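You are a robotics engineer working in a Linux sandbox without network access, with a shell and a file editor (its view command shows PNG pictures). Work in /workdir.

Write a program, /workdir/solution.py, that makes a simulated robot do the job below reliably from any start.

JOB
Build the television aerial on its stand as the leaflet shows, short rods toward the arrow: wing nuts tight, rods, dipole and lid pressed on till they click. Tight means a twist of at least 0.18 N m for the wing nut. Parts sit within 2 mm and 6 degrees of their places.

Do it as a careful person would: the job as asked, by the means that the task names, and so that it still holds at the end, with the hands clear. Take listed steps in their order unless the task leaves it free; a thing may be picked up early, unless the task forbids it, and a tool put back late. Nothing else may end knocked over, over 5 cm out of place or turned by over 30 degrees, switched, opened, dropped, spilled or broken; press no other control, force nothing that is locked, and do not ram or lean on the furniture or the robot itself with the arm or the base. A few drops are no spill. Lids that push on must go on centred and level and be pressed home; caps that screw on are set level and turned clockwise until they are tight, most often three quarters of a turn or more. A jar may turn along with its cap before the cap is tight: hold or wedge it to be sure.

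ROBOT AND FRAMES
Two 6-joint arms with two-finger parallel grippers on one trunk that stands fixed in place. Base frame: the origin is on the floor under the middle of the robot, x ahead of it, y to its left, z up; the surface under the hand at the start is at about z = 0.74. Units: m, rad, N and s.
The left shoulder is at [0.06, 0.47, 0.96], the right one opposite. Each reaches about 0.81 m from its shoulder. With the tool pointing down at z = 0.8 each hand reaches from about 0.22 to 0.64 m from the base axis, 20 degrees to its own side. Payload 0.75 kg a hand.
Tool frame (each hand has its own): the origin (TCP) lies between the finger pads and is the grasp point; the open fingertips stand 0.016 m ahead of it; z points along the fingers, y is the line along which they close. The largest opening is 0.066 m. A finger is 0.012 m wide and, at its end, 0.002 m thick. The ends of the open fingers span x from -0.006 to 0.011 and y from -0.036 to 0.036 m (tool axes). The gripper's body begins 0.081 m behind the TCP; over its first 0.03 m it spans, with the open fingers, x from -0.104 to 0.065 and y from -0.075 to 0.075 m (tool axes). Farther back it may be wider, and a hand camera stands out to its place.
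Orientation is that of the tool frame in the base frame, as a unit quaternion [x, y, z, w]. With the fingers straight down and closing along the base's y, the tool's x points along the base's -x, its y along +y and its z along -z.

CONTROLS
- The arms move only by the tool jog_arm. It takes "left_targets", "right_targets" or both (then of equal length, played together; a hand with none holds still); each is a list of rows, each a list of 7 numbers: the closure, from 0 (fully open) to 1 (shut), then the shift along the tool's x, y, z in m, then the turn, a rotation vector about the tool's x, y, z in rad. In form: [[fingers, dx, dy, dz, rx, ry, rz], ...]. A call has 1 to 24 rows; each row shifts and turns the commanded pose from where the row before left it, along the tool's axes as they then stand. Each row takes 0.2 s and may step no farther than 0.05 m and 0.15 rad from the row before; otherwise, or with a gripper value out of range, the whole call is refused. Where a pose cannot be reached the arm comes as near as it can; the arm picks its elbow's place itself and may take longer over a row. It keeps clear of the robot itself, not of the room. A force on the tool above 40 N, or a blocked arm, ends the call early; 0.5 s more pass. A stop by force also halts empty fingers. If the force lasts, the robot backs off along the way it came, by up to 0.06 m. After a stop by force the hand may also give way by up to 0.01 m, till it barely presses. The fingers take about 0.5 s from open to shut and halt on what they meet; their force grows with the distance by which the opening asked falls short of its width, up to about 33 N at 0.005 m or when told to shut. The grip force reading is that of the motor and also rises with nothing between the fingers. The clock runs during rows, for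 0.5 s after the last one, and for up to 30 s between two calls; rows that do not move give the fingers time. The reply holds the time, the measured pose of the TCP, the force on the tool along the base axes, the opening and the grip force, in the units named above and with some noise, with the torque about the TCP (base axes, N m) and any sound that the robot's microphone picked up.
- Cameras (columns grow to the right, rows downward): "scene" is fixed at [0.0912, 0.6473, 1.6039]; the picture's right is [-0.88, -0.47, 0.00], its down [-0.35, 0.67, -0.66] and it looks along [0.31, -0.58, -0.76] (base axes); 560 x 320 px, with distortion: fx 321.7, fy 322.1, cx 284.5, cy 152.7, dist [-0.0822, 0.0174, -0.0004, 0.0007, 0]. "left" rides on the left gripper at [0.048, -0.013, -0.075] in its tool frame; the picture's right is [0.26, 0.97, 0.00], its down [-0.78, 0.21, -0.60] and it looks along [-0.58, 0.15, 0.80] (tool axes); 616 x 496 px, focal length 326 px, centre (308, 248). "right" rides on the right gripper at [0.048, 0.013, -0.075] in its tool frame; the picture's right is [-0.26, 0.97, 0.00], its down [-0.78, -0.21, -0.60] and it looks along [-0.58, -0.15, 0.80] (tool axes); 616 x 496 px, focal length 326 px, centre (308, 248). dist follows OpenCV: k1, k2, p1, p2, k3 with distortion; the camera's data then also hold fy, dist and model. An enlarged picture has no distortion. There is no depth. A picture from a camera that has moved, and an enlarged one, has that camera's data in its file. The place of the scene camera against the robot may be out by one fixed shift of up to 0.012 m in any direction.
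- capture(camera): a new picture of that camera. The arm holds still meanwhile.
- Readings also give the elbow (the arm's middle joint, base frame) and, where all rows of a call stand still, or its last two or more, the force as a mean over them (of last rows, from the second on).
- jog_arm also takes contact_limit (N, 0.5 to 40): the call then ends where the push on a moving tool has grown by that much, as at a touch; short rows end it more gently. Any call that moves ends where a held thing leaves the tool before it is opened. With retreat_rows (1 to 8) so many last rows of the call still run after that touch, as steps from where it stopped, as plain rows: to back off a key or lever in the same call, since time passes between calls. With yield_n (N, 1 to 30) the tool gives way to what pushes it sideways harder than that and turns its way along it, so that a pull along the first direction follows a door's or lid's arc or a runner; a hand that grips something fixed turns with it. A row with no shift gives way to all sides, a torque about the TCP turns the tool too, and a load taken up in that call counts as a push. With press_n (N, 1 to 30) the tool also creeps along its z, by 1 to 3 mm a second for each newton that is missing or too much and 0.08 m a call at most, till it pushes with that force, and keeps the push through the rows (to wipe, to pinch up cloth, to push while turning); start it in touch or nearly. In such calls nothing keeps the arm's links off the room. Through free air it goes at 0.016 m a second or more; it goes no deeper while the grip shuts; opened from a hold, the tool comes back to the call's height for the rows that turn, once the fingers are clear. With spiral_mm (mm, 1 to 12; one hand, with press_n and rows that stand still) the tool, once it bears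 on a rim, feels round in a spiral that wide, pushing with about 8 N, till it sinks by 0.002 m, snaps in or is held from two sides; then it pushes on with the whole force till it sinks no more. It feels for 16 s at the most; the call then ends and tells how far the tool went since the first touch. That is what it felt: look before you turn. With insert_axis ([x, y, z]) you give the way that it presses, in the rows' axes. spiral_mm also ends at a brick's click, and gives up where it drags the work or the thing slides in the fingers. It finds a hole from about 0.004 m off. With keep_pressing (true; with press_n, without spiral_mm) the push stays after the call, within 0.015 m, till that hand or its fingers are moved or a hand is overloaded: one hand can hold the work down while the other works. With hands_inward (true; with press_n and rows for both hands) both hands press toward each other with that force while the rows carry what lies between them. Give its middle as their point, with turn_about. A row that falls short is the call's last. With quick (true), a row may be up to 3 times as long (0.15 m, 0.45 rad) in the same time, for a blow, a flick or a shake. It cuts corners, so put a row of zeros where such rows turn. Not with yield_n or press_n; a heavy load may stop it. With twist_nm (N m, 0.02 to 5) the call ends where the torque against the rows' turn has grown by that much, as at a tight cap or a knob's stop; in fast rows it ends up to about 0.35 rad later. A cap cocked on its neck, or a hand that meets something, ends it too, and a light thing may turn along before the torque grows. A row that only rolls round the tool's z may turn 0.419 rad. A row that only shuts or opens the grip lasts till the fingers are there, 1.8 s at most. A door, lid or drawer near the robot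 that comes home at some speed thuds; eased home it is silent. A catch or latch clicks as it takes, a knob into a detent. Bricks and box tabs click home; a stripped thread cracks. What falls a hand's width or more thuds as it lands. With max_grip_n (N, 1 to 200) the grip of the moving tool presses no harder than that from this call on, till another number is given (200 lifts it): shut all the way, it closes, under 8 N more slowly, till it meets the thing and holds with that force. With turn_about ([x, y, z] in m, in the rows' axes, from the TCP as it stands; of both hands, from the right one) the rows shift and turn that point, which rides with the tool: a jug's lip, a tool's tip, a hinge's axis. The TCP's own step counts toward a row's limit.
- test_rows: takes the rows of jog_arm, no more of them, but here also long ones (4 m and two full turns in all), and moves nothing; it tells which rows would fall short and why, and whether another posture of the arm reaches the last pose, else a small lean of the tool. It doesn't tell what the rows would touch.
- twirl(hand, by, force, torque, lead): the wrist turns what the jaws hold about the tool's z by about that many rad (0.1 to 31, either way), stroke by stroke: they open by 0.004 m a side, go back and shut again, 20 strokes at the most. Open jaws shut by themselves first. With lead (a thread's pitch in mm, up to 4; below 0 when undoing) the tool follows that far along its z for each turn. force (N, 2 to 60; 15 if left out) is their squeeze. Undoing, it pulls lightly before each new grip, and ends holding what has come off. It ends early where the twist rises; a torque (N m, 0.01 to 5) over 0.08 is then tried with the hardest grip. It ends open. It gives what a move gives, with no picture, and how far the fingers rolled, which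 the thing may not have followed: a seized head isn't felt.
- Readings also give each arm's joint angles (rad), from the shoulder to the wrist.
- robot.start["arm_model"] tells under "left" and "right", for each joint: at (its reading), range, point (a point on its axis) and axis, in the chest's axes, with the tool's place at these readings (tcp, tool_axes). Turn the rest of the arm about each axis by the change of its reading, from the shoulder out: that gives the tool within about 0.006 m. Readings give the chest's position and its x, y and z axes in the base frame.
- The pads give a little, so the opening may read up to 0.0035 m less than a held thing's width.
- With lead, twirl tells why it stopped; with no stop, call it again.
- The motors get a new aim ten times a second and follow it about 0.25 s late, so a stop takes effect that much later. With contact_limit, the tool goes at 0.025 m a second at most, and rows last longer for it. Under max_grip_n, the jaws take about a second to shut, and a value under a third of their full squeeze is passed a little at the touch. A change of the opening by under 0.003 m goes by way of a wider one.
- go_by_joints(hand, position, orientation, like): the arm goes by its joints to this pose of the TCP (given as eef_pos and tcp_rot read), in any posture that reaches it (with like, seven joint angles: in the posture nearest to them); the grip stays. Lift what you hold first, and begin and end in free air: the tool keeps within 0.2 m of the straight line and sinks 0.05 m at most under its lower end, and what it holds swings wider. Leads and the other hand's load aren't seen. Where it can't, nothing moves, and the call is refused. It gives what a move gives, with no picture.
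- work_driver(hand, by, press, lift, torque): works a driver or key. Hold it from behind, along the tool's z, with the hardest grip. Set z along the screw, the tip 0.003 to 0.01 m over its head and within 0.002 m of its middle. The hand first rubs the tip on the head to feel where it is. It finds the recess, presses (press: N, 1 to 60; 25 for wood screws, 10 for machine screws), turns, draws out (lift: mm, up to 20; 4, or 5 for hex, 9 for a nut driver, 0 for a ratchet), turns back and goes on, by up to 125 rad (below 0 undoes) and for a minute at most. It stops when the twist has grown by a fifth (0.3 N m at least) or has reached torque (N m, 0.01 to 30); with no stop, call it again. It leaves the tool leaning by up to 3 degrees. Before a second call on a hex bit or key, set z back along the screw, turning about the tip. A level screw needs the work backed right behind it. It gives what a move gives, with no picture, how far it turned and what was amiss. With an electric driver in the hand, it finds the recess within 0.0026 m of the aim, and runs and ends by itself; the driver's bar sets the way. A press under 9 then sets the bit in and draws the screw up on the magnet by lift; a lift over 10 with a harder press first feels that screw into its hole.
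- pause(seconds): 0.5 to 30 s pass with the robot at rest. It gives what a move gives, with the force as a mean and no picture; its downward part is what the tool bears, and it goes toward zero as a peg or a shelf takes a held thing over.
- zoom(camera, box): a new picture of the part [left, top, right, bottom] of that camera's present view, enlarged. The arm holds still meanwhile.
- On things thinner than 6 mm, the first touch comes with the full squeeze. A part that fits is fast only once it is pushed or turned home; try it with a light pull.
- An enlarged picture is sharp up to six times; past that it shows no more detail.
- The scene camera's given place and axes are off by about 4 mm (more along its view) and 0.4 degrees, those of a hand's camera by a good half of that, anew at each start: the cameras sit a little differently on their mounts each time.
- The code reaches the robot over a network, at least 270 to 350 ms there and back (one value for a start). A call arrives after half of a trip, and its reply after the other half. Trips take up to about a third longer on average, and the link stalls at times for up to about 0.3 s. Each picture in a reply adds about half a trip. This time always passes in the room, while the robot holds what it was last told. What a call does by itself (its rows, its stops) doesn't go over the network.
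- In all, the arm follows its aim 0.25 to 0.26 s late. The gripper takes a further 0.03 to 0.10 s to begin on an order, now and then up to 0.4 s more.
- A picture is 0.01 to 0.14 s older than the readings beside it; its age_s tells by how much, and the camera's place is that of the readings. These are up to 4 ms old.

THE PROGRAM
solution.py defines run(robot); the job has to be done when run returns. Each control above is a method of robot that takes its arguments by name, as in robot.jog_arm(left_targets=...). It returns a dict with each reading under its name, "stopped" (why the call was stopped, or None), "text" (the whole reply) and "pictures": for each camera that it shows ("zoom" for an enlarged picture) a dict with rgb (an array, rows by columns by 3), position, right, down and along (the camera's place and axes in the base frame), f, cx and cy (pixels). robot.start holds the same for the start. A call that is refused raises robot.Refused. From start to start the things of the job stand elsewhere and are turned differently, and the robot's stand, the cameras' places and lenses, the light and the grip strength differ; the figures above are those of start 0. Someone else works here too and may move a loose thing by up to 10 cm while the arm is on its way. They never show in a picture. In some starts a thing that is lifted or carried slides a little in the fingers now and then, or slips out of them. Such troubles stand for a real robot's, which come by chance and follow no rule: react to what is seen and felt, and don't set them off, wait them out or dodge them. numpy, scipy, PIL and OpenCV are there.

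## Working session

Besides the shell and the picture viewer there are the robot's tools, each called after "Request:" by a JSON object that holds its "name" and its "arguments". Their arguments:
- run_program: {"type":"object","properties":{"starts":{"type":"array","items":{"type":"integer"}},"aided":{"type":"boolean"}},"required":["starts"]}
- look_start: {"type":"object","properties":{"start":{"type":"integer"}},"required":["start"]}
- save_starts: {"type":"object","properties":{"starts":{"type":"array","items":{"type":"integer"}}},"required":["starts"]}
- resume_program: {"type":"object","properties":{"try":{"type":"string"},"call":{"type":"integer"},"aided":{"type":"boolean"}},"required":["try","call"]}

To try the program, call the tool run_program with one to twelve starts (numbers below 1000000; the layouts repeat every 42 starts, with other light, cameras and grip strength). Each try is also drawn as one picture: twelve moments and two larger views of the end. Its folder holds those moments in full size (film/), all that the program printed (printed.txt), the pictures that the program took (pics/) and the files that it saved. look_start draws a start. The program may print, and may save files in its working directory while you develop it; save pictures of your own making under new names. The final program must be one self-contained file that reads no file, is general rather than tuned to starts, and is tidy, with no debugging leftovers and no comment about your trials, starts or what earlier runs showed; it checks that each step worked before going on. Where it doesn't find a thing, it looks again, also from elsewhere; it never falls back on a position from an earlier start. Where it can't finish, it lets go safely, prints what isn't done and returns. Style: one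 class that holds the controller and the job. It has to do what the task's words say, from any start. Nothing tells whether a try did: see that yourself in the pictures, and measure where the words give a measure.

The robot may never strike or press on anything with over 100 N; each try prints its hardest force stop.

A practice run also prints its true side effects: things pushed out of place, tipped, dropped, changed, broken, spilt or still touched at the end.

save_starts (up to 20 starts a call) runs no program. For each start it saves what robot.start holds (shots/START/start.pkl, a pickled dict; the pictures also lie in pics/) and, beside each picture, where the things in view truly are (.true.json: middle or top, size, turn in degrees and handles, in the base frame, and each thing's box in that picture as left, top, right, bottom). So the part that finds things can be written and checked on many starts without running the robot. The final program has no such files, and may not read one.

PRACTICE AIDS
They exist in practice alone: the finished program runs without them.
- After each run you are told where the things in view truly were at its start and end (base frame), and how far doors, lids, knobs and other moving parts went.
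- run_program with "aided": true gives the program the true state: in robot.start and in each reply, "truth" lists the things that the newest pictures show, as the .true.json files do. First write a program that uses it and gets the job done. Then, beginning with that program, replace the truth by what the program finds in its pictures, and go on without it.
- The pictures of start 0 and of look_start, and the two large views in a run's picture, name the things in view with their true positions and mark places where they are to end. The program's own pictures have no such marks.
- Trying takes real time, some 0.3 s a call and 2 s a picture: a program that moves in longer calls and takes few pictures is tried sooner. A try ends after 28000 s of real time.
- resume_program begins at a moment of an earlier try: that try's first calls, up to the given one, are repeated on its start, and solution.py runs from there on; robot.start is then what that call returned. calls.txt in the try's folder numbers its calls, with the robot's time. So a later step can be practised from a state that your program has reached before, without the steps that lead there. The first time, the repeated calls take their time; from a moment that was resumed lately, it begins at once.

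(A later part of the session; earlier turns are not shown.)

```bash
cd /workdir; cat src/h_seek.py
```

```text
    # ---- finding the parts
    def keep(self, view, number, close=False):
        """Gives a view a frame of its own, so that it stays of use when the hand has moved on."""
        self.add(f'view {number}', view.camera, np.eye(4), np.full(6, 1e-6))
        view.camera, view.close = f'view {number}', close
        self.attach(view.camera, None)
        return view

    def enter(self, name, kind, T):
        """Enters a part that lies about at T."""
        self.add(name, None, T, np.ones(6), kind=kind)
        self.P[self.nodes[name].at, self.nodes[name].at] = lying_doubt(kind, T, 30)

    def forget(self, name):
        self.lost_at = self.pose(name)[:3, 3]
        self.attach(name, None)
        self.nodes[name].kind = None

    def ground(self, name):
        """Takes in that a part lies flat, if its foot is clearly on the mat or clearly beside it, or if it seems to be sunk."""
        kind, T = self.nodes[name].kind, self.pose(name)
        up = max((U[2, :3] * [s, s, 1] for U in RESTS[kind] for s in ((1,) if kind == 'bracket' else (1, -1))), key=T[2, :3].dot)
        flat = frame(turn(np.cross(T[:3, :3] @ up, UP)) @ T[:3, :3], T[:3, 3])
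        corners = move(inv(self.pose('mat')) @ flat, SHAPES[kind].corners)
        beyond = (np.abs(corners[corners[:, 2] < corners[:, 2].min() + 0.003, :2]) - MAT_SIZE / 2).max(1)
        height = (MAT if beyond.mean() < 0 else TABLE) - lowest(SHAPES[kind], flat)
        if lowest(SHAPES[kind], T) < TABLE - 0.007:
            self.enter(name, kind, lifted(flat, height))
        elif up @ T[2, :3] > 0.95 and abs(height) < 0.005 and (beyond.max() < -0.006 or beyond.min() > 0.006):
            D, J = self.relative(name, None)
            A = adjoint(inv(frame(D[:3, :3])))
            H = A.T @ np.diag(1 / spread(1e3, 1e3, 0.6, 0.4, 0.4, 1e3) ** 2) @ A
            self.update(J, H, H @ offset(D, lifted(flat, height)))

    def check_roll(self, view, name):
        """Looks from close by whether a rod stands on its legs, as was thought, or lies otherwise."""
        kind, T = self.nodes[name].kind, self.pose(name)
        options = rod_rolls(view, self.pose(view.camera), kind, T, self.blockers(view, [name]))
        for option in options:
            beyond = (np.abs(move(inv(self.pose('mat')), option.T[:3, 3])[:2]) - MAT_SIZE / 2).max()
            grounds = [MAT] * bool(beyond < 0.02) + [TABLE] * bool(beyond > -0.02)
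            gap = min(abs(lowest(SHAPES[kind], option.T) - height) for height in grounds)
            option.value += 8 * (option.T[2, :3] @ T[2, :3] > 0.7) - 3 * min(gap / 0.002, 4) ** 2
        best = max(options, key=lambda option: option.value, default=None)
        log('   rolls', [(round(tilt(o.T) / DEG), round(o.value)) for o in options])  # dev
        if best and best.T[2, :3] @ T[2, :3] < 0.7:
            self.wavered += 1
            self.enter(name, kind, best.T)
            self.locate(view, name, tries=0)

    def shown(self, view, points):
        """The share of some points (base frame) that lie in the free area of a view."""
        uv = np.rint(project(view, move(inv(self.pose(view.camera)), points))).astype(int)
        uv = uv[((uv >= 0) & (uv < view.size)).all(1)]
        return view.free[uv[:, 1], uv[:, 0]].sum() / len(points)

    def distrust(self, kind, place):
        """How much more it takes to believe in a part at a place: where one was not borne out before, or where print looks like a nut."""
        printed = kind == 'nut' and (np.abs(move(inv(self.pose('mat')), place)[:2] - LABEL) < LABEL_SIZE / 2).all()
        return 0.3 * printed + 0.08 * sum(other == kind and norm((place - there)[:2]) < 0.025 for other, there in self.refuted)

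    def weigh(self, views, kind, T, seen_in):
        """How far all the views bear out that a part lies at T, as it was seen in one of them."""
        (first, K), option = self.chain(seen_in.camera), Rec(kind=kind, T=T, seen_in=seen_in, views=[], close=False)
        option.evidence = -self.distrust(kind, T[:3, 3])
        for view in views:
            shown = self.shown(view, move(T, CLOUDS[kind]))
            if shown > 0.3:
                camera, J = self.chain(view.camera)
                C = inv(camera) @ T
                J = adjoint(inv(first) @ T) @ K - adjoint(C) @ J
                found = search(view, TELLING[kind], C, J @ self.P @ J.T + np.diag(spread(2, 2, 3, 3, 3, 2) ** 2), view.blockers, 2)
                value = found.score * likeness(view, kind, found.C) - 0.004 * found.odd if found else 0
                value *= 1 if tilt(T) < 0.5 else 0.9 if tilt(T) < 2 else 0.8
                option.evidence += shown * (value - 0.22) * (2 if view.close else 1)
                option.close |= view.close
                option.views += [view] * (value > 0.25 and view is not seen_in)
        return option

    def spots(self, views, kinds, only=None):
        """Where the views show something like the mark of a missing part of those kinds, first where they agree best."""
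        kind = next(filter(self.missing, kinds), None)
        if kind is None:
            return []
        for view in views:
            view.blockers = self.blockers(view)
            view.free = ~silhouette(view, view.blockers, 4)
        found = [patches(view, self.pose(view.camera), kind, view.free) for view in views]
        for spot in itertools.chain(*found):
            values = [max((other.value for other in others if norm(other.place - spot.place) < 0.02), default=0)
                      for view, others in zip(views, found) if self.shown(view, spot.place[None])]
            spot.kinds, spot.rank = kinds, spot.value + (kind != 'boom') * 3 * sum(values) / (len(values) + 1) - 3 * self.distrust(kind, spot.place)
        wanted = [spot for spot in itertools.chain(*found) if (only is None or any(spot.view is view for view in only))
                  and (np.abs(move(inv(self.pose('mat')), spot.place)[:2]) < WORK_AREA).all()]
        return sorted(wanted, key=lambda spot: -spot.rank)

    def missing(self, kind):
        names = [kind] if MARKS[kind].count == 1 else [f'{kind} {k + 1}' for k in range(MARKS[kind].count)]
        return [name for name in names if name not in self.nodes or not self.nodes[name].kind]

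    def accept(self, option):
        """Enters a part that was found, unless another thing is in its place or it turns out to float or to be sunk."""
        kind, name = option.kind, self.missing(option.kind)[0]
        if distance(SHAPES[kind], move(inv(option.T), self.obstacles(self.layout()))) < -0.002:
            return False
        self.enter(name, kind, option.T)
        for view in [option.seen_in] + option.views:
            self.locate(view, name, tries=0 if view is option.seen_in else 3)
        log('accepted', name, round(option.evidence, 2), brief(self.pose(name)), len(option.views), 'low', round(lowest(SHAPES[kind], self.pose(name)) * 1e3))  # dev
        if not option.close and not TABLE - 0.007 < lowest(SHAPES[kind], self.pose(name)) < MAT + 0.007:
            self.nodes[name].kind = None
            return False
        self.ground(name)
        return True

    def explain(self, views, spot, kinds):
        """The part of those kinds, and its pose, that accounts best for a spot, and whether that is beyond doubt; or None.

        The boom's row of holes looks alike in several poses, so those next to the best are weighed too."""
        view, camera, options = spot.view, self.pose(spot.view.camera), []
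        for kind in filter(self.missing, kinds):
            poses = matches(view, camera, kind, guesses(spot, camera, kind, view.free), view.blockers)
            options += [self.weigh(views, kind, T, view) for T in poses]
        for _ in range(4 if options and 'boom' in kinds else 0):
            twins = [max(options, key=lambda option: option.evidence).T @ twin for twin in BOOM_TWINS]
            options += [self.weigh(views, 'boom', T, view) for T in twins if all(norm((T - o.T) @ [0.1, 0, 0, 1]) > 0.012 for o in options)]
        log('  spot', (spot.place[:2] * 1e3).round(), view.camera, round(spot.rank, 2), [f'{o.kind} {o.evidence:.2f} t{tilt(o.T) / DEG:.0f}' for o in options])  # dev
        if not options:
            return None
        best, *rivals = sorted(options, key=lambda option: -option.evidence)
        plain = tilt(best.T) < 0.5 and all(rival.evidence < (0.65 if best.kind == 'boom' else 0.8) * best.evidence for rival in rivals)
        best.sure = best.evidence > (0.55 if best.kind == 'boom' else 0.3) and (plain or best.close)
        return best

    def recognise(self, views, patience, only=None):
        """Enters those of the missing parts that the views show clearly, or only those that catch the eye in some of them.

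        Returns the spots that are left to explain, the most promising first."""
        left = []
        for kinds in FAMILIES:
            tried, failures, spots = [], 0, self.spots(views, kinds, only)
            while spots and failures < patience:
                spot = spots.pop(0)
                if sum(norm(other.place - spot.place) < 0.02 for other in tried) < 2:
                    best = self.explain(views, spot, kinds)
                    tried.append(spot)
                    if best and best.sure and self.accept(best):
                        spots = self.spots(views, kinds, only)
                    else:
                        failures += 1
                        spot.rank += 4 * max(best.evidence, 0) if best else 0
                        left.append(spot)
            left += spots
        return sorted(left, key=lambda spot: -spot.rank)

    def lacking(self):
        return [name for kind in MARKS for name in self.missing(kind)]

    def look_down(self, views, point, reach, hands=None):
        """Adds to the views one of a point from about that far, from a side that it has not been seen from."""
        cameras = [self.pose(view.camera) for view in views]
        avoid = [T[:3, 2] for T in cameras if norm(T[:3, 3] + reach * T[:3, 2] - point) < 0.09]
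        for hand in hands or HANDS[::1 if point[1] > 0 else -1]:
            if not self.load(hand):
                self.park(OTHER[hand])
                lookout = self.lookout(hand, point, reach, avoid)
                if lookout:
                    self.travel(hand, lookout.q, OPENING)
                    views.append(self.keep(self.picture(hand), len(views), reach < 0.26))
                    return

    def survey(self, views):
        for hand in HANDS:
            for x, y in SURVEY:
                self.look_down(views, np.array([x, y * SIDE[hand], MAT]), 0.34, [hand])

    def examine(self, views, spots, count):
        """Takes a close look at the most promising of the spots, until nothing is missing."""
        seen = []
        for spot in spots:
            if len(seen) < count and any(map(self.missing, spot.kinds)) and all(norm(spot.place - place) > 0.05 for place in seen):
                seen.append(spot.place)
                before = len(views)
                for _ in range(2):
                    self.look_down(views, spot.place, 0.2)
                self.recognise(views, 3, views[before:])

    def seek(self, kind=None):
        """Looks for the missing parts: near the place where one was lost, and if that yields none of the kind that is needed,
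        all over the table and once more from other sides."""
        views, place, self.lost_at = [], self.lost_at, None
        if place is not None:
            for _ in range(2):
                self.look_down(views, np.append(place[:2], MAT), 0.3)
            self.examine(views, self.recognise(views, 6), 2)
        for _ in range(2):
            if self.lacking() and not (kind and self.loose(kind)):
                self.survey(views)
                if not self.layout():
                    self.find_mat(views)
                self.dump_views(views)  # dev
                self.examine(views, self.recognise(views, 10), 8)
        if kind and not self.loose(kind):
            raise RuntimeError(f'no {kind} is to be found')

    def find_stand(self):
        """Looks for the stand after it has been pushed out of its place."""
        views = []
        self.loosen('stand', 8 * SLIDING)
        for _ in range(2):
            self.look_down(views, self.pose('stand')[:3, 3], 0.33)
        if not [view for view in views if self.locate_work(view, spread(25, 25, 0.1, 0.03, 0.03, 6))]:
            raise RuntimeError('the stand is not to be found')
        self.shifted = False

    def find_mat(self, views):
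        """Finds the mat as the rectangle of its size that holds the most blue, and lines the views up on its outline."""
        grid = np.stack(np.meshgrid(np.arange(0, 1, 0.005), np.arange(-0.8, 0.9, 0.005), [MAT], indexing='ij'), -1)[:, :, 0]
        votes, counts = np.zeros((2, *grid.shape[:2]), np.float32)
        for view in views:
            uv, free = project(view, move(inv(self.pose(view.camera)), grid)).astype(np.float32), ~silhouette(view, view.fingers, 4)
            votes += cv2.remap((2 * colour_map(view, 'blue') - 1) * free, uv, None, cv2.INTER_NEAREST)
            counts += cv2.remap(free.astype(np.float32), uv, None, cv2.INTER_NEAREST)
        score = cv2.blur(votes / (counts + 0.1), tuple(int(v) for v in np.rint(MAT_SIZE[::-1] / 0.005)), borderType=cv2.BORDER_CONSTANT)
        self.add('mat', None, shift(*grid[np.unravel_index(score.argmax(), score.shape)]), spread(25, 25, 0.3, 0.03, 0.03, 0.5))
        for view in views:
            C, J = self.relative('mat', view.camera)
            cover, plain = J @ self.P @ J.T + np.diag(MAT_NOISE ** 2), mat_view(view, C)
            found = plain and search(plain, MAT_SHAPE, C, cover, view.fingers)
            if found and found.score > 0.4 and found.odd < 30:
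                self.absorb(J, cover, found, MAT_NOISE)
            log('mat', view.camera, found and (round(found.score, 2), round(found.odd)))  # dev
```

Request:
{"name": "run_program", "arguments": {"starts": [23,24,25,26,27,28,29,30,31,32,33,10], "aided": true}}

```text
start 23: the program ran to its end; ended at 2534 s after 1330 calls; force stops 0; side effects: none; picture: runs/041_start23/film.png
truly, at the start (base frame, m): aerial stand middle [0.502, 0.017, 0.803], turned -90.0 degrees; aerial boom middle [0.327, 0.014, 0.761], turned -90.0 degrees; boom clamp middle [0.607, 0.009, 0.753], turned 83.0 degrees; reflector bracket middle [0.396, 0.233, 0.793], turned -90.0 degrees; balun board middle [0.624, -0.241, 0.757], turned -54.0 degrees; wing nut middle [0.405, 0.074, 0.756], turned 119.0 degrees; wing nut middle [0.606, 0.429, 0.756], turned 122.0 degrees; wing nut middle [0.47, 0.264, 0.756], turned -56.0 degrees; folded dipole middle [0.397, -0.128, 0.761], turned 0.0 degrees; dipole lid middle [0.469, -0.229, 0.759], turned 111.0 degrees; reflector rod middle [0.404, 0.451, 0.758], turned -99.0 degrees; reflector rod middle [0.486, 0.39, 0.758], turned -90.0 degrees; reflector rod middle [0.486, 0.343, 0.758], turned -90.0 degrees; long director rod middle [0.383, -0.309, 0.758], turned -90.0 degrees; long director rod middle [0.584, -0.498, 0.751], turned 2.0 degrees; medium director rod middle [0.383, -0.356, 0.758], turned -90.0 degrees
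truly, at the end (base frame, m): aerial stand middle [0.53, 0.007, 0.803], turned -96.0 degrees; aerial boom middle [0.53, 0.004, 0.846], turned -94.0 degrees; boom clamp middle [0.53, 0.017, 0.844], turned -94.0 degrees; reflector bracket middle [0.545, 0.237, 0.884], turned -94.0 degrees; wing nut middle [0.549, 0.281, 0.86], turned 42.0 degrees; wing nut middle [0.528, -0.008, 0.859], turned 33.0 degrees; wing nut middle [0.533, 0.042, 0.859], turned 37.0 degrees; folded dipole middle [0.539, 0.141, 0.852], turned 86.0 degrees; dipole lid middle [0.539, 0.141, 0.872], turned -94.0 degrees; reflector rod middle [0.544, 0.218, 0.9], turned 86.0 degrees; reflector rod middle [0.546, 0.242, 0.866], turned 86.0 degrees; long director rod middle [0.535, 0.085, 0.85], turned 86.0 degrees; short director rod middle [0.511, -0.273, 0.85], turned 87.0 degrees; yellow cloth middle [0.561, 0.641, 0.758]
mounted 18 t 2534.2

start 24: the program ran to its end; ended at 2165 s after 1175 calls; force stops 0; side effects: none; picture: runs/041_start24/film.png
truly, at the start (base frame, m): aerial stand middle [0.51, 0.015, 0.803], turned -90.0 degrees; aerial boom middle [0.332, 0.222, 0.761], turned -90.0 degrees; boom clamp middle [0.381, 0.077, 0.753], turned 106.0 degrees; reflector bracket middle [0.405, 0.23, 0.793], turned -90.0 degrees; balun board middle [0.614, -0.054, 0.757], turned 130.0 degrees; wing nut middle [0.667, 0.306, 0.749], turned 140.0 degrees; wing nut middle [0.595, 0.211, 0.756], turned 96.0 degrees; wing nut middle [0.487, 0.269, 0.756], turned -50.0 degrees; folded dipole middle [0.405, -0.13, 0.761], turned 0.0 degrees; dipole lid middle [0.577, -0.204, 0.759], turned -131.0 degrees; reflector rod middle [0.495, 0.435, 0.758], turned -90.0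 degrees; reflector rod middle [0.495, 0.388, 0.758], turned -90.0 degrees; reflector rod middle [0.495, 0.341, 0.758], turned -90.0 degrees; long director rod middle [0.39, -0.311, 0.758], turned -90.0 degrees; long director rod middle [0.637, -0.415, 0.758], turned -84.0 degrees; medium director rod middle [0.39, -0.358, 0.758], turned -90.0 degrees
truly, at the end (base frame, m): aerial stand middle [0.51, 0.051, 0.803], turned -91.0 degrees; aerial boom middle [0.509, 0.048, 0.846], turned -91.0 degrees; boom clamp middle [0.51, 0.061, 0.844], turned 89.0 degrees; reflector bracket middle [0.513, 0.28, 0.884], turned -91.0 degrees; wing nut middle [0.51, 0.036, 0.859], turned 106.0 degrees; wing nut middle [0.511, 0.086, 0.859], turned 43.0 degrees; folded dipole middle [0.511, 0.186, 0.852], turned 90.0 degrees; dipole lid middle [0.511, 0.186, 0.872], turned 90.0 degrees; reflector rod middle [0.512, 0.237, 0.934], turned 90.0 degrees; reflector rod middle [0.513, 0.285, 0.866], turned -91.0 degrees; reflector rod middle [0.513, 0.261, 0.9], turned 89.0 degrees; long director rod middle [0.511, 0.129, 0.85], turned 89.0 degrees; long director rod middle [0.509, -0.009, 0.85], turned -91.0 degrees; medium director rod middle [0.508, -0.064, 0.85], turned 89.0 degrees; medium director rod middle [0.507, -0.119, 0.85], turned 89.0 degrees; short director rod middle [0.506, -0.174, 0.85], turned -91.0 degrees
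mounted 18 t 2165.2

start 25: the program ran to its end; ended at 1792 s after 988 calls; force stops 0; side effects: none; picture: runs/041_start25/film.png
truly, at the start (base frame, m): aerial stand middle [0.504, 0.064, 0.803], turned -90.0 degrees; aerial boom middle [0.329, 0.062, 0.761], turned -90.0 degrees; boom clamp middle [0.629, 0.322, 0.753], turned 86.0 degrees; reflector bracket middle [0.398, 0.28, 0.793], turned -90.0 degrees; balun board middle [0.621, -0.429, 0.75], turned -63.0 degrees; wing nut middle [0.492, 0.526, 0.751], turned 71.0 degrees; folded dipole middle [0.399, -0.081, 0.761], turned 0.0 degrees; dipole lid middle [0.615, -0.072, 0.759], turned -79.0 degrees; reflector rod middle [0.488, 0.484, 0.758], turned -90.0 degrees; reflector rod middle [0.511, 0.437, 0.758], turned -96.0 degrees; reflector rod middle [0.507, 0.39, 0.758], turned -89.0 degrees; long director rod middle [0.384, -0.262, 0.758], turned -90.0 degrees; long director rod middle [0.528, -0.164, 0.758], turned 118.0 degrees; medium director rod middle [0.384, -0.309, 0.758], turned -90.0 degrees; medium director rod middle [0.369, -0.458, 0.751], turned -118.0 degrees; short director rod middle [0.602, -0.282, 0.758], turned 74.0 degrees
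truly, at the end (base frame, m): aerial stand middle [0.502, 0.066, 0.803], turned -90.0 degrees; aerial boom middle [0.502, 0.063, 0.846], turned -90.0 degrees; boom clamp middle [0.503, 0.075, 0.844], turned 90.0 degrees; reflector bracket middle [0.5, 0.296, 0.884], turned -90.0 degrees; wing nut middle [0.502, 0.051, 0.859], turned -88.0 degrees; reflector rod middle [0.5, 0.301, 0.866], turned -89.0 degrees; long director rod middle [0.503, 0.006, 0.85], turned 91.0 degrees; long director rod middle [0.502, 0.144, 0.85], turned -90.0 degrees; medium director rod middle [0.503, -0.104, 0.85], turned -90.0 degrees; medium director rod middle [0.503, -0.049, 0.85], turned 90.0 degrees; short director rod middle [0.504, -0.214, 0.85], turned 91.0 degrees; short director rod middle [0.504, -0.159, 0.85], turned -90.0 degrees
mounted 18 t 1792.0

start 26: the program ran to its end; ended at 3502 s after 1671 calls; force stops 0; side effects: none; picture: runs/041_start26/film.png
truly, at the start (base frame, m): aerial stand middle [0.51, 0.067, 0.803], turned -90.0 degrees; aerial boom middle [0.335, 0.064, 0.761], turned -90.0 degrees; boom clamp middle [0.616, -0.025, 0.753], turned -1.0 degrees; reflector bracket middle [0.404, 0.282, 0.793], turned -90.0 degrees; balun board middle [0.555, -0.248, 0.757], turned -21.0 degrees; wing nut middle [0.536, 0.27, 0.756], turned 19.0 degrees; wing nut middle [0.652, 0.139, 0.756], turned 91.0 degrees; wing nut middle [0.599, 0.205, 0.756], turned 105.0 degrees; folded dipole middle [0.421, -0.108, 0.761], turned -176.0 degrees; dipole lid middle [0.639, -0.241, 0.759], turned -72.0 degrees; reflector rod middle [0.498, 0.529, 0.751], turned -93.0 degrees; reflector rod middle [0.463, 0.477, 0.758], turned 82.0 degrees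; reflector rod middle [0.56, 0.373, 0.758], turned -91.0 degrees; long director rod middle [0.392, -0.26, 0.758], turned -90.0 degrees; long director rod middle [0.563, -0.352, 0.758], turned -90.0 degrees; medium director rod middle [0.521, -0.455, 0.751], turned 94.0 degrees
truly, at the end (base frame, m): aerial stand middle [0.513, -0.04, 0.803], turned -85.0 degrees; aerial boom middle [0.513, -0.043, 0.846], turned -86.0 degrees; boom clamp middle [0.512, -0.029, 0.844], turned -86.0 degrees; reflector bracket middle [0.496, 0.188, 0.884], turned -86.0 degrees; balun board middle [0.555, -0.248, 0.757], turned -21.0 degrees; wing nut middle [0.514, -0.055, 0.859], turned 46.0 degrees; wing nut middle [0.492, 0.233, 0.86], turned -13.0 degrees; folded dipole middle [0.503, 0.094, 0.852], turned -86.0 degrees; dipole lid middle [0.639, -0.241, 0.759], turned -72.0 degrees; reflector rod middle [0.498, 0.529, 0.751], turned -93.0 degrees; reflector rod middle [0.464, 0.477, 0.758], turned 82.0 degrees; reflector rod middle [0.56, 0.373, 0.758], turned -91.0 degrees; long director rod middle [0.393, -0.26, 0.758], turned -90.0 degrees; long director rod middle [0.563, -0.352, 0.758], turned -90.0 degrees; medium director rod middle [0.521, -0.455, 0.751], turned 94.0 degrees; medium director rod middle [0.573, -0.305, 0.758], turned -90.0 degrees
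GAVE UP nut
GAVE UP nut
GAVE UP balun
imit')
                                       ^^^^^^^^^^^^^^^^^^^^^^^^^^^^^^
SystemExit: time limit
 5

start 27: the program ran to its end; ended at 3284 s after 1583 calls; force stops 1, the hardest at 40 N; side effects: none; picture: runs/041_start27/film.png
truly, at the start (base frame, m): aerial stand middle [0.46, -0.085, 0.803], turned -90.0 degrees; aerial boom middle [0.285, -0.087, 0.761], turned -90.0 degrees; boom clamp middle [0.582, -0.155, 0.753], turned -63.0 degrees; reflector bracket middle [0.355, 0.13, 0.793], turned -90.0 degrees; balun board middle [0.473, -0.568, 0.75], turned 39.0 degrees; wing nut middle [0.621, 0.227, 0.749], turned -141.0 degrees; wing nut middle [0.36, -0.045, 0.756], turned 143.0 degrees; wing nut middle [0.384, 0.02, 0.756], turned -116.0 degrees; folded dipole middle [0.355, -0.23, 0.761], turned 0.0 degrees; dipole lid middle [0.521, -0.306, 0.759], turned -135.0 degrees; reflector rod middle [0.445, 0.335, 0.758], turned -90.0 degrees; reflector rod middle [0.445, 0.288, 0.758], turned -90.0 degrees; reflector rod middle [0.445, 0.241, 0.758], turned -90.0 degrees; long director rod middle [0.34, -0.411, 0.758], turned -90.0 degrees; long director rod middle [0.542, -0.543, 0.756], turned -173.0 degrees; medium director rod middle [0.34, -0.458, 0.758], turned -90.0 degrees
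truly, at the end (base frame, m): aerial stand middle [0.46, -0.084, 0.803], turned -90.0 degrees; aerial boom middle [0.461, -0.086, 0.846], turned -90.0 degrees; boom clamp middle [0.461, -0.074, 0.844], turned -90.0 degrees; reflector bracket middle [0.46, 0.146, 0.884], turned -89.0 degrees; wing nut middle [0.46, 0.192, 0.86], turned 107.0 degrees; wing nut middle [0.46, -0.099, 0.859], turned -179.0 degrees; folded dipole middle [0.478, 0.082, 0.848], turned 99.0 degrees; dipole lid middle [0.497, 0.089, 0.861], turned 107.0 degrees; reflector rod middle [0.46, 0.127, 0.9], turned 90.0 degrees; reflector rod middle [0.46, 0.151, 0.866], turned -89.0 degrees; reflector rod middle [0.46, 0.103, 0.934], turned -89.0 degrees; long director rod middle [0.461, -0.143, 0.85], turned 90.0 degrees; long director rod middle [0.461, -0.005, 0.85], turned -90.0 degrees; medium director rod middle [0.462, -0.253, 0.85], turned -89.0 degrees; medium director rod middle [0.462, -0.198, 0.85], turned 90.0 degrees; short director rod middle [0.462, -0.363, 0.85], turned -90.0 degrees
GAVE UP red
GAVE UP red
mounted 16 t 3284.2

start 28: the program ran to its end; ended at 3141 s after 1811 calls; force stops 0; side effects: none; picture: runs/041_start28/film.png
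truly, at the start (base frame, m): aerial stand middle [0.542, -0.01, 0.803], turned -97.0 degrees; aerial boom middle [0.281, -0.043, 0.761], turned -90.0 degrees; boom clamp middle [0.439, -0.066, 0.753], turned -110.0 degrees; reflector bracket middle [0.35, 0.175, 0.793], turned -90.0 degrees; balun board middle [0.44, -0.156, 0.757], turned -24.0 degrees; wing nut middle [0.623, 0.229, 0.749], turned -107.0 degrees; wing nut middle [0.402, 0.144, 0.756], turned -139.0 degrees; wing nut middle [0.337, 0.369, 0.756], turned -16.0 degrees; folded dipole middle [0.351, -0.185, 0.761], turned 0.0 degrees; dipole lid middle [0.255, -0.48, 0.758], turned -92.0 degrees; reflector rod middle [0.55, 0.386, 0.758], turned 84.0 degrees; reflector rod middle [0.44, 0.333, 0.758], turned -90.0 degrees; reflector rod middle [0.44, 0.286, 0.758], turned -90.0 degrees; long director rod middle [0.423, -0.373, 0.758], turned -92.0 degrees; long director rod middle [0.573, -0.466, 0.758], turned -14.0 degrees; medium director rod middle [0.337, -0.413, 0.758], turned -90.0 degrees
truly, at the end (base frame, m): aerial stand middle [0.56, -0.003, 0.803], turned -104.0 degrees; aerial boom middle [0.559, -0.007, 0.846], turned -104.0 degrees; boom clamp middle [0.562, 0.006, 0.844], turned -104.0 degrees; reflector bracket middle [0.35, 0.175, 0.793], turned -90.0 degrees; wing nut middle [0.556, -0.018, 0.859], turned 89.0 degrees; wing nut middle [0.568, 0.031, 0.859], turned -94.0 degrees; folded dipole middle [0.346, 0.06, 0.761], turned -60.0 degrees; dipole lid middle [0.255, -0.481, 0.758], turned -92.0 degrees; reflector rod middle [0.55, 0.386, 0.758], turned 84.0 degrees; reflector rod middle [0.44, 0.333, 0.758], turned -90.0 degrees; reflector rod middle [0.44, 0.286,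 0.758], turned -90.0 degrees; long director rod middle [0.578, 0.072, 0.85], turned -104.0 degrees; medium director rod middle [0.519, -0.169, 0.85], turned 76.0 degrees; medium director rod middle [0.532, -0.116, 0.85], turned 76.0 degrees; short director rod middle [0.493, -0.276, 0.85], turned -103.0 degrees; short director rod middle [0.506, -0.223, 0.85], turned 76.0 degrees
GAVE UP nut
GAVE UP bracket
GAVE UP dipole
mounted 10 t 3141.2

start 29: the program ran to its end; ended at 2718 s after 1406 calls; force stops 0; side effects: none; picture: runs/041_start29/film.png
truly, at the start (base frame, m): aerial stand middle [0.544, 0.048, 0.803], turned 90.0 degrees; aerial boom middle [0.335, 0.062, 0.761], turned -90.0 degrees; boom clamp middle [0.449, 0.154, 0.753], turned -163.0 degrees; reflector bracket middle [0.405, 0.28, 0.793], turned -90.0 degrees; balun board middle [0.65, -0.227, 0.757], turned -36.0 degrees; wing nut middle [0.518, 0.263, 0.756], turned -144.0 degrees; wing nut middle [0.618, 0.024, 0.756], turned 125.0 degrees; wing nut middle [0.64, 0.28, 0.756], turned -25.0 degrees; folded dipole middle [0.412, -0.085, 0.761], turned -11.0 degrees; dipole lid middle [0.52, -0.206, 0.759], turned 96.0 degrees; reflector rod middle [0.445, 0.494, 0.758], turned -82.0 degrees; reflector rod middle [0.495, 0.438, 0.758], turned -90.0 degrees; reflector rod middle [0.664, 0.356, 0.757], turned 89.0 degrees; long director rod middle [0.39, -0.261, 0.758], turned -90.0 degrees; long director rod middle [0.6, -0.355, 0.758], turned 93.0 degrees; medium director rod middle [0.368, -0.428, 0.751], turned 109.0 degrees
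truly, at the end (base frame, m): aerial stand middle [0.543, 0.087, 0.803], turned 90.0 degrees; aerial boom middle [0.543, 0.089, 0.846], turned 90.0 degrees; folded dipole middle [0.543, -0.049, 0.852], turned -90.0 degrees; dipole lid middle [0.543, -0.049, 0.872], turned 91.0 degrees; reflector rod middle [0.543, -0.102, 0.934], turned 90.0 degrees; medium director rod middle [0.542, 0.201, 0.85], turned -90.0 degrees; medium director rod middle [0.542, 0.256, 0.85], turned -90.0 degrees; short director rod middle [0.542, 0.311, 0.85], turned 90.0 degrees; short director rod middle [0.541, 0.366, 0.85], turned -90.0 degrees; yellow cloth middle [0.561, 0.691, 0.758]
GAVE UP nut
mounted 17 t 2717.8

start 30: the program ran to its end; ended at 2290 s after 1336 calls; force stops 0; side effects: none; picture: runs/041_start30/film.png
truly, at the start (base frame, m): aerial stand middle [0.46, 0.115, 0.803], turned -90.0 degrees; aerial boom middle [0.285, 0.113, 0.761], turned -90.0 degrees; boom clamp middle [0.387, 0.2, 0.753], turned -79.0 degrees; reflector bracket middle [0.355, 0.33, 0.793], turned -90.0 degrees; balun board middle [0.548, 0.126, 0.757], turned -8.0 degrees; wing nut middle [0.395, 0.375, 0.756], turned -100.0 degrees; wing nut middle [0.65, 0.38, 0.749], turned 156.0 degrees; wing nut middle [0.577, 0.324, 0.756], turned 100.0 degrees; folded dipole middle [0.355, -0.03, 0.761], turned 0.0 degrees; dipole lid middle [0.431, -0.149, 0.759], turned -133.0 degrees; reflector rod middle [0.445, 0.535, 0.758], turned -90.0 degrees; reflector rod middle [0.445, 0.488, 0.758], turned -90.0 degrees; reflector rod middle [0.445, 0.441, 0.758], turned -90.0 degrees; long director rod middle [0.34, -0.211, 0.758], turned -90.0 degrees; long director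 rod middle [0.589, -0.292, 0.758], turned -91.0 degrees; medium director rod middle [0.562, -0.413, 0.751], turned -12.0 degrees
truly, at the end (base frame, m): aerial stand middle [0.458, 0.116, 0.803], turned -90.0 degrees; aerial boom middle [0.457, 0.112, 0.846], turned -90.0 degrees; boom clamp middle [0.457, 0.127, 0.844], turned -90.0 degrees; reflector bracket middle [0.455, 0.346, 0.884], turned -90.0 degrees; wing nut middle [0.455, 0.39, 0.86], turned -33.0 degrees; wing nut middle [0.458, 0.151, 0.859], turned -24.0 degrees; wing nut middle [0.458, 0.101, 0.859], turned -120.0 degrees; folded dipole middle [0.456, 0.25, 0.852], turned 91.0 degrees; dipole lid middle [0.456, 0.25, 0.872], turned -89.0 degrees; reflector rod middle [0.456, 0.327, 0.9], turned -90.0 degrees; reflector rod middle [0.455, 0.351, 0.866], turned -90.0 degrees; reflector rod middle [0.456, 0.303, 0.934], turned -90.0 degrees; long director rod middle [0.458, 0.055, 0.85], turned 90.0 degrees; long director rod middle [0.457, 0.193, 0.85], turned 90.0 degrees; medium director rod middle [0.459, -0.055, 0.85], turned -90.0 degrees; medium director rod middle [0.458, 0.0, 0.85], turned 90.0 degrees
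mounted 18 t 2290.0

start 31: the program ran to its end; ended at 2173 s after 1270 calls; force stops 0; side effects: none; picture: runs/041_start31/film.png
truly, at the start (base frame, m): aerial stand middle [0.46, 0.065, 0.803], turned -90.0 degrees; aerial boom middle [0.285, 0.063, 0.761], turned -90.0 degrees; boom clamp middle [0.408, 0.308, 0.753], turned 84.0 degrees; reflector bracket middle [0.355, 0.28, 0.793], turned -90.0 degrees; balun board middle [0.581, -0.124, 0.757], turned -36.0 degrees; wing nut middle [0.551, 0.256, 0.756], turned -101.0 degrees; wing nut middle [0.554, 0.067, 0.756], turned -91.0 degrees; wing nut middle [0.33, 0.146, 0.756], turned -91.0 degrees; folded dipole middle [0.355, -0.08, 0.761], turned 0.0 degrees; dipole lid middle [0.436, -0.185, 0.759], turned -30.0 degrees; reflector rod middle [0.445, 0.485, 0.758], turned -90.0 degrees; reflector rod middle [0.445, 0.438, 0.758], turned -90.0 degrees; reflector rod middle [0.523, 0.385, 0.758], turned 91.0 degrees; long director rod middle [0.34, -0.261, 0.758], turned -90.0 degrees; long director rod middle [0.51, -0.355, 0.758], turned -90.0 degrees; medium director rod middle [0.383, -0.386, 0.756], turned 0.0 degrees
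truly, at the end (base frame, m): aerial stand middle [0.465, 0.067, 0.803], turned -91.0 degrees; aerial boom middle [0.464, 0.065, 0.846], turned -91.0 degrees; boom clamp middle [0.465, 0.076, 0.844], turned 89.0 degrees; reflector bracket middle [0.47, 0.299, 0.884], turned -91.0 degrees; wing nut middle [0.465, 0.102, 0.859], turned 106.0 degrees; wing nut middle [0.464, 0.052, 0.859], turned 104.0 degrees; folded dipole middle [0.468, 0.203, 0.852], turned 89.0 degrees; dipole lid middle [0.468, 0.203, 0.872], turned -91.0 degrees; reflector rod middle [0.469, 0.279, 0.9], turned -91.0 degrees; reflector rod middle [0.469, 0.255, 0.934], turned -91.0 degrees; reflector rod middle [0.47, 0.303, 0.866], turned 89.0 degrees; long director rod middle [0.466, 0.146, 0.85], turned 89.0 degrees; long director rod middle [0.463, 0.008, 0.85], turned -92.0 degrees; medium director rod middle [0.462, -0.047, 0.85], turned 89.0 degrees; medium director rod middle [0.46, -0.102, 0.85], turned 89.0 degrees; short director rod middle [0.459, -0.157, 0.85], turned -91.0 degrees
mounted 18 t 2173.2

start 32: the program ran to its end; ended at 2051 s after 1190 calls; force stops 0; side effects: none; picture: runs/041_start32/film.png
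truly, at the start (base frame, m): aerial stand middle [0.493, -0.011, 0.803], turned -76.0 degrees; aerial boom middle [0.257, 0.07, 0.761], turned 89.0 degrees; boom clamp middle [0.297, 0.264, 0.753], turned 85.0 degrees; reflector bracket middle [0.355, 0.231, 0.793], turned -90.0 degrees; balun board middle [0.571, -0.317, 0.757], turned -62.0 degrees; wing nut middle [0.434, 0.497, 0.749], turned -27.0 degrees; wing nut middle [0.307, 0.128, 0.756], turned 167.0 degrees; folded dipole middle [0.355, -0.13, 0.761], turned 0.0 degrees; dipole lid middle [0.437, -0.253, 0.759], turned 37.0 degrees; reflector rod middle [0.445, 0.435, 0.758], turned -90.0 degrees; reflector rod middle [0.445, 0.388, 0.758], turned -90.0 degrees; reflector rod middle [0.445, 0.341, 0.758], turned -90.0 degrees; long director rod middle [0.34, -0.311, 0.758], turned -90.0 degrees; long director rod middle [0.51, -0.405, 0.758], turned -90.0 degrees; medium director rod middle [0.34, -0.358, 0.758], turned -90.0 degrees; medium director rod middle [0.52, -0.358, 0.758], turned -90.0 degrees
truly, at the end (base frame, m): aerial stand middle [0.496, -0.012, 0.803], turned -76.0 degrees; aerial boom middle [0.497, -0.015, 0.846], turned -76.0 degrees; boom clamp middle [0.494, -0.001, 0.844], turned 103.0 degrees; reflector bracket middle [0.442, 0.211, 0.884], turned -76.0 degrees; wing nut middle [0.487, 0.022, 0.859], turned 93.0 degrees; wing nut middle [0.431, 0.255, 0.86], turned -95.0 degrees; wing nut middle [0.499, -0.026, 0.859], turned 102.0 degrees; folded dipole middle [0.464, 0.119, 0.852], turned 104.0 degrees; dipole lid middle [0.465, 0.119, 0.873], turned -77.0 degrees; reflector rod middle [0.447, 0.192, 0.9], turned -76.0 degrees; reflector rod middle [0.452, 0.169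, 0.934], turned -76.0 degrees; reflector rod middle [0.441, 0.215, 0.866], turned -76.0 degrees; long director rod middle [0.478, 0.064, 0.85], turned 103.0 degrees; long director rod middle [0.511, -0.07, 0.85], turned 104.0 degrees; medium director rod middle [0.524, -0.124, 0.85], turned 104.0 degrees; medium director rod middle [0.537, -0.177, 0.85], turned -76.0 degrees
mounted 18 t 2051.2

start 33: the program ran to its end; ended at 2764 s after 1439 calls; force stops 0; side effects: none; picture: runs/041_start33/film.png
truly, at the start (base frame, m): aerial stand middle [0.51, -0.035, 0.803], turned -90.0 degrees; aerial boom middle [0.335, -0.037, 0.761], turned -90.0 degrees; boom clamp middle [0.414, 0.014, 0.753], turned -19.0 degrees; reflector bracket middle [0.405, 0.18, 0.793], turned -90.0 degrees; balun board middle [0.614, -0.3, 0.757], turned 118.0 degrees; wing nut middle [0.621, 0.133, 0.756], turned -93.0 degrees; wing nut middle [0.404, 0.438, 0.746], turned -170.0 degrees; wing nut middle [0.615, 0.064, 0.756], turned 14.0 degrees; folded dipole middle [0.405, -0.18, 0.761], turned 0.0 degrees; dipole lid middle [0.458, -0.483, 0.759], turned 167.0 degrees; reflector rod middle [0.427, 0.379, 0.758], turned 92.0 degrees; reflector rod middle [0.458, 0.319, 0.758], turned 89.0 degrees; reflector rod middle [0.495, 0.291, 0.758], turned -90.0 degrees; long director rod middle [0.39, -0.361, 0.758], turned -90.0 degrees; long director rod middle [0.586, -0.504, 0.751], turned -41.0 degrees; medium director rod middle [0.39, -0.408, 0.758], turned -90.0 degrees
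truly, at the end (base frame, m): aerial stand middle [0.508, -0.081, 0.803], turned -90.0 degrees; aerial boom middle [0.508, -0.083, 0.846], turned -91.0 degrees; boom clamp middle [0.508, -0.07, 0.844], turned 89.0 degrees; reflector bracket middle [0.511, 0.149, 0.884], turned -91.0 degrees; wing nut middle [0.511, 0.195, 0.86], turned 107.0 degrees; folded dipole middle [0.51, 0.055, 0.852], turned 89.0 degrees; dipole lid middle [0.51, 0.055, 0.872], turned -91.0 degrees; reflector rod middle [0.511, 0.154, 0.866], turned -91.0 degrees; reflector rod middle [0.511, 0.106, 0.934], turned -91.0 degrees; reflector rod middle [0.328, 0.014, 0.758], turned 0.0 degrees; long director rod middle [0.508, -0.14, 0.85], turned -91.0 degrees; medium director rod middle [0.507, -0.195, 0.85], turned -90.0 degrees; medium director rod middle [0.506, -0.25, 0.85], turned 90.0 degrees; short director rod middle [0.505, -0.36, 0.85], turned -91.0 degrees; short director rod middle [0.506, -0.305, 0.85], turned 89.0 degrees; yellow cloth middle [0.561, 0.591, 0.758]
GAVE UP reflector
mounted 17 t 2763.8

start 10: the program ran to its end; ended at 2163 s after 1180 calls; force stops 0; side effects: none; picture: runs/041_start10/film.png
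truly, at the start (base frame, m): aerial stand middle [0.51, 0.015, 0.803], turned -90.0 degrees; aerial boom middle [0.335, 0.013, 0.761], turned -90.0 degrees; boom clamp middle [0.584, 0.083, 0.753], turned -89.0 degrees; reflector bracket middle [0.405, 0.23, 0.793], turned -90.0 degrees; balun board middle [0.566, -0.299, 0.757], turned -155.0 degrees; wing nut middle [0.286, 0.152, 0.752], turned 177.0 degrees; wing nut middle [0.276, 0.06, 0.747], turned -96.0 degrees; wing nut middle [0.613, 0.187, 0.756], turned 95.0 degrees; folded dipole middle [0.405, -0.13, 0.761], turned 0.0 degrees; dipole lid middle [0.474, -0.201, 0.759], turned -176.0 degrees; reflector rod middle [0.495, 0.435, 0.758], turned -90.0 degrees; reflector rod middle [0.495, 0.388, 0.758], turned -90.0 degrees; reflector rod middle [0.495, 0.341, 0.758], turned -90.0 degrees; long director rod middle [0.39, -0.311, 0.758], turned -90.0 degrees; long director rod middle [0.474, -0.393, 0.758], turned -91.0 degrees; medium director rod middle [0.39, -0.358, 0.758], turned -90.0 degrees
truly, at the end (base frame, m): aerial stand middle [0.504, 0.038, 0.803], turned -91.0 degrees; aerial boom middle [0.503, 0.035, 0.846], turned -91.0 degrees; boom clamp middle [0.503, 0.047, 0.844], turned -91.0 degrees; reflector bracket middle [0.506, 0.268, 0.884], turned -91.0 degrees; wing nut middle [0.506, 0.313, 0.86], turned -12.0 degrees; folded dipole middle [0.505, 0.173, 0.852], turned 90.0 degrees; dipole lid middle [0.505, 0.173, 0.873], turned 89.0 degrees; reflector rod middle [0.506, 0.248, 0.9], turned -90.0 degrees; reflector rod middle [0.506, 0.272, 0.866], turned -90.0 degrees; reflector rod middle [0.505, 0.224, 0.934], turned -90.0 degrees; long director rod middle [0.503, -0.022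, 0.85], turned 90.0 degrees; long director rod middle [0.504, 0.116, 0.85], turned 89.0 degrees; medium director rod middle [0.502, -0.077, 0.85], turned 89.0 degrees; medium director rod middle [0.502, -0.132, 0.85], turned 90.0 degrees; short director rod middle [0.501, -0.187, 0.85], turned 90.0 degrees; short director rod middle [0.501, -0.242, 0.85], turned 90.0 degrees
mounted 18 t 2162.7
```

```bash
cd /workdir; for k in 23 24 25 26 27 28 29 30 31 32 33 10; do echo "== $k"; grep -hE "SETBACK|GAVE|REFASTEN|PRESS HOME|SLIDE [-0]*\.|RESYNC" runs/041_start$k/log.txt | cut -c1-120; done
```

```text
== 23
[84] SETBACK RuntimeError('the hand was stopped on its way') 
[323] SETBACK RuntimeError('the nut 2 does not get tight') 
[505] SETBACK RuntimeError('the nut 1 does not get tight') 
[698] PRESS HOME dipole ('left', np.float64(1.4))
[745] SETBACK RuntimeError('the balun sits badly in the fingers') 
[777] SETBACK RuntimeError('the balun sits badly in the fingers') 
[808] SETBACK RuntimeError('the balun sits badly in the fingers') 
[871] SETBACK RuntimeError('the hand was stopped on its way') 
[925] PRESS HOME lid ('left', np.float64(0.2))
[972] PRESS HOME reflector 3 ('left', np.float64(0.4))
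[1004] SETBACK RuntimeError('the reflector 2 sits badly in the fingers') 
[1162] SETBACK RuntimeError('the place is out of reach') 
== 24
[38] SLIDE -0.036000000000000004
[770] PRESS HOME lid ('left', np.float64(0.1))
[993] PRESS HOME red 1 ('left', np.float64(0.2))
[1062] PRESS HOME yellow 1 ('right', np.float64(0.7))
[1105] PRESS HOME yellow 2 ('right', np.float64(0.2))
== 25
[609] PRESS HOME lid ('left', np.float64(0.0))
[779] PRESS HOME red 1 ('left', np.float64(0.2))
[822] PRESS HOME red 2 ('left', np.float64(1.0))
== 26
[260] SETBACK RuntimeError('the boom is not where it was') 
[287] SETBACK RuntimeError('the boom is not where it was') 
[500] SETBACK RuntimeError('the nut 1 does not get tight') 
[701] SETBACK RuntimeError('the nut 1 does not get tight') 
[916] SETBACK RuntimeError('the nut 1 does not get tight') 
[917] GAVE UP nut
[921]    RESYNC left [-0.01 -0.06  0.11  0.02 -0.04  0.01]
[921] SETBACK RuntimeError('the hand was stopped on its way') 
[937]    RESYNC left [ 0.01  0.09 -0.04  0.01  0.01  0.01]
[937] SETBACK RuntimeError('the fingers have missed the nut 2') 
[958] SETBACK RuntimeError('the hand was stopped on its way') 
[962] SETBACK RuntimeError('the hand was stopped on its way') 
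[966] SETBACK RuntimeError('the hand was stopped on its way') 
[967] GAVE UP nut
[968] SETBACK RuntimeError('the hand was stopped on its way') 
[970] SETBACK RuntimeError('the hand was stopped on its way') 
[1117] SETBACK RuntimeError('the bracket does not go on') 
[1278] SETBACK RuntimeError('the bracket does not go on') 
[1344] SETBACK RuntimeError('the bracket has not stayed on its seat') 
[1392] SETBACK RuntimeError('the boom is not where it was') 
[1535] PRESS HOME dipole ('left', np.float64(1.4))
[1544] SETBACK RuntimeError('there is no way to take the balun') 
[1561] SETBACK RuntimeError('there is no way to take the balun') 
[1596] SETBACK RuntimeError('there is no way to take the balun') 
[1631] SETBACK RuntimeError('there is no way to take the balun') 
[1666] SETBACK RuntimeError('there is no way to take the balun') 
[1667] GAVE UP balun
== 27
[469] PRESS HOME dipole ('left', np.float64(1.3))
[502] SETBACK RuntimeError('the balun sits badly in the fingers') 
[546] REFASTEN ['dipole'] 1
[548] PRESS HOME dipole ('left', np.float64(1.4))
[622] PRESS HOME lid ('left', np.float64(0.2))
[641] REFASTEN ['dipole', 'lid'] 1
[644] PRESS HOME dipole ('left', np.float64(1.3))
[745] PRESS HOME reflector 3 ('left', np.float64(0.2))
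[817] PRESS HOME red 2 ('right', np.float64(0.7))
[834] REFASTEN ['dipole', 'lid', 'red 2', 'reflector 3', 'reflector 2', 'reflector 1'] 1
[839] PRESS HOME dipole ('right', np.float64(2.3))
[879] SETBACK RuntimeError('the dipole has not stayed on its seat') 
[906]    RESYNC right [-0.06 -0.09  0.04  0.04 -0.03 -0.14]
[910] SETBACK RuntimeError('the fingers have missed the dipole') 
[942] SETBACK RuntimeError('the fingers have missed the dipole') 
[968]    RESYNC left [ 0.01 -0.02 -0.09  0.01  0.1  -0.01]
[977] SETBACK RuntimeError('the fingers have missed the dipole') 
[1055]    RESYNC left [-0.02 -0.12 -0.08 -0.04  0.17  0.04]
[1058]    RESYNC left [ 0.04 -0.14  0.03 -0.1   0.07  0.13]
[1060]    RESYNC left [ 0.04 -0.13  0.01 -0.11  0.07  0.13]
[1062]    RESYNC left [ 0.04 -0.13  0.01 -0.11  0.07  0.13]
[1064]    RESYNC left [ 0.04 -0.13  0.01 -0.11  0.07  0.13]
[1066]    RESYNC left [ 0.04 -0.13  0.01 -0.11  0.07  0.13]
[1068]    RESYNC left [ 0.03 -0.15  0.01 -0.11  0.09  0.14]
[1072] SETBACK RuntimeError('the fingers have missed the dipole') 
[1073] GAVE UP red
[1121] PRESS HOME red 1 ('right', np.float64(0.0))
[1131] REFASTEN ['lid', 'red 2', 'reflector 3', 'reflector 2', 'reflector 1', 'red 1'] 1
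[1132] SETBACK RuntimeError('the lid has not stayed on its seat') 
[1223] SETBACK RuntimeError('no lid is to be found') 
[1291] SETBACK RuntimeError('no lid is to be found') 
[1363] SETBACK RuntimeError('no lid is to be found') 
[1439] SETBACK RuntimeError('no lid is to be found') 
[1440] GAVE UP red
[1572] PRESS HOME green 2 ('right', np.float64(0.0))
== 28
[142] SETBACK RuntimeError('the fingers have missed the nut 1') 
[295]    RESYNC right [ 0.01  0.04 -0.09 -0.01  0.06  0.  ]
[323] SETBACK RuntimeError('the nut 3 does not get tight') 
[453] SETBACK RuntimeError('the nut 3 does not get tight') 
[583]    RESYNC right [ 0.    0.05 -0.09 -0.    0.05 -0.01]
[585] SETBACK RuntimeError('the nut 3 does not get tight') 
[692] SETBACK RuntimeError('the nut 3 does not get tight') 
[693] GAVE UP nut
[850] SETBACK IndexError('list index out of range') Traceback (most recent call last):
[851] SETBACK IndexError('list index out of range') Traceback (most recent call last):
[852] SETBACK IndexError('list index out of range') Traceback (most recent call last):
[853] SETBACK IndexError('list index out of range') Traceback (most recent call last):
[854] SETBACK IndexError('list index out of range') Traceback (most recent call last):
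[855] GAVE UP bracket
[970] SETBACK RuntimeError('no free way for the hand') 
[973] SETBACK RuntimeError('no free way for the hand') 
[974] SETBACK RuntimeError('no free way for the hand') 
[998] SETBACK RuntimeError('no free way for the hand') 
[1001] SETBACK RuntimeError('no free way for the hand') 
[1002] GAVE UP dipole
[1096] SETBACK RuntimeError('the red 1 has shifted in the fingers') 
[1235] SETBACK RuntimeError('the red 1 has shifted in the fingers') 
[1425] SETBACK RuntimeError('the red 1 does not go on') 
[1617] PRESS HOME red 1 ('left', np.float64(1.0))
[1727] PRESS HOME yellow 1 ('right', np.float64(0.2))
== 29
[39] SLIDE 0.026000000000000002
[340] SETBACK RuntimeError('the nut 1 does not get tight') 
[570] SETBACK RuntimeError('the bracket has not stayed on its seat') 
[602] SETBACK RuntimeError('there is no way to take the nut 3') 
[610] SETBACK RuntimeError('there is no way to take the nut 3') 
[615] SETBACK RuntimeError('there is no way to take the nut 3') 
[620] SETBACK RuntimeError('there is no way to take the nut 3') 
[625] SETBACK RuntimeError('there is no way to take the nut 3') 
[626] GAVE UP nut
[686] SETBACK RuntimeError('the balun sits badly in the fingers') 
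[736] REFASTEN ['dipole'] 1
[738] PRESS HOME dipole ('right', np.float64(1.4))
[777] PRESS HOME lid ('right', np.float64(1.0))
[790] REFASTEN ['dipole', 'lid'] 1
[793] PRESS HOME dipole ('right', np.float64(1.4))
[1000] PRESS HOME reflector 3 ('right', np.float64(0.8))
== 30
[762] SETBACK RuntimeError('the balun does not go on') 
[897] PRESS HOME lid ('left', np.float64(0.0))
[982] PRESS HOME reflector 3 ('left', np.float64(0.5))
[1227] PRESS HOME yellow 1 ('right', np.float64(0.7))
== 31
[586] PRESS HOME lid ('left', np.float64(0.0))
[796] PRESS HOME reflector 1 ('left', np.float64(0.0))
[1075] SETBACK RuntimeError('the red 1 does not go on') 
== 32
[33] SETBACK RuntimeError('there is no way to take the boom') 
[259]    RESYNC right [-0.    0.08 -0.12 -0.    0.07 -0.01]
[264]    RESYNC right [ 0.   -0.05  0.09  0.   -0.04  0.01]
[277]    RESYNC right [-0.01  0.08 -0.09 -0.01  0.04 -0.01]
== 33
[92] SLIDE 0.044
[469] SETBACK RuntimeError('there is no way to take the nut 3') 
[748] PRESS HOME lid ('left', np.float64(1.4))
[831] SETBACK RuntimeError('the reflector 3 has shifted in the fingers') 
[882] SETBACK RuntimeError('the reflector 2 has shifted in the fingers') 
[939] SETBACK RuntimeError('the reflector 2 has shifted in the fingers') 
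[994] SETBACK RuntimeError('the reflector 2 has shifted in the fingers') 
[1049] SETBACK RuntimeError('the reflector 2 has shifted in the fingers') 
[1052] GAVE UP reflector
[1183] PRESS HOME reflector 2 ('left', np.float64(0.4))
[1286] PRESS HOME yellow 1 ('right', np.float64(0.0))
[1362] PRESS HOME yellow 2 ('right', np.float64(0.0))
[1398] PRESS HOME green 1 ('right', np.float64(0.0))
== 10
[35] SLIDE -0.026000000000000002
[517] SETBACK RuntimeError('the fingers have missed the nut 3') 
[666] PRESS HOME dipole ('left', np.float64(0.7))
[984] PRESS HOME red 2 ('left', np.float64(0.2))
[1025] PRESS HOME red 1 ('right', np.float64(0.7))
[1065] PRESS HOME yellow 1 ('right', np.float64(0.5))
[1111] PRESS HOME yellow 2 ('right', np.float64(0.2))
```

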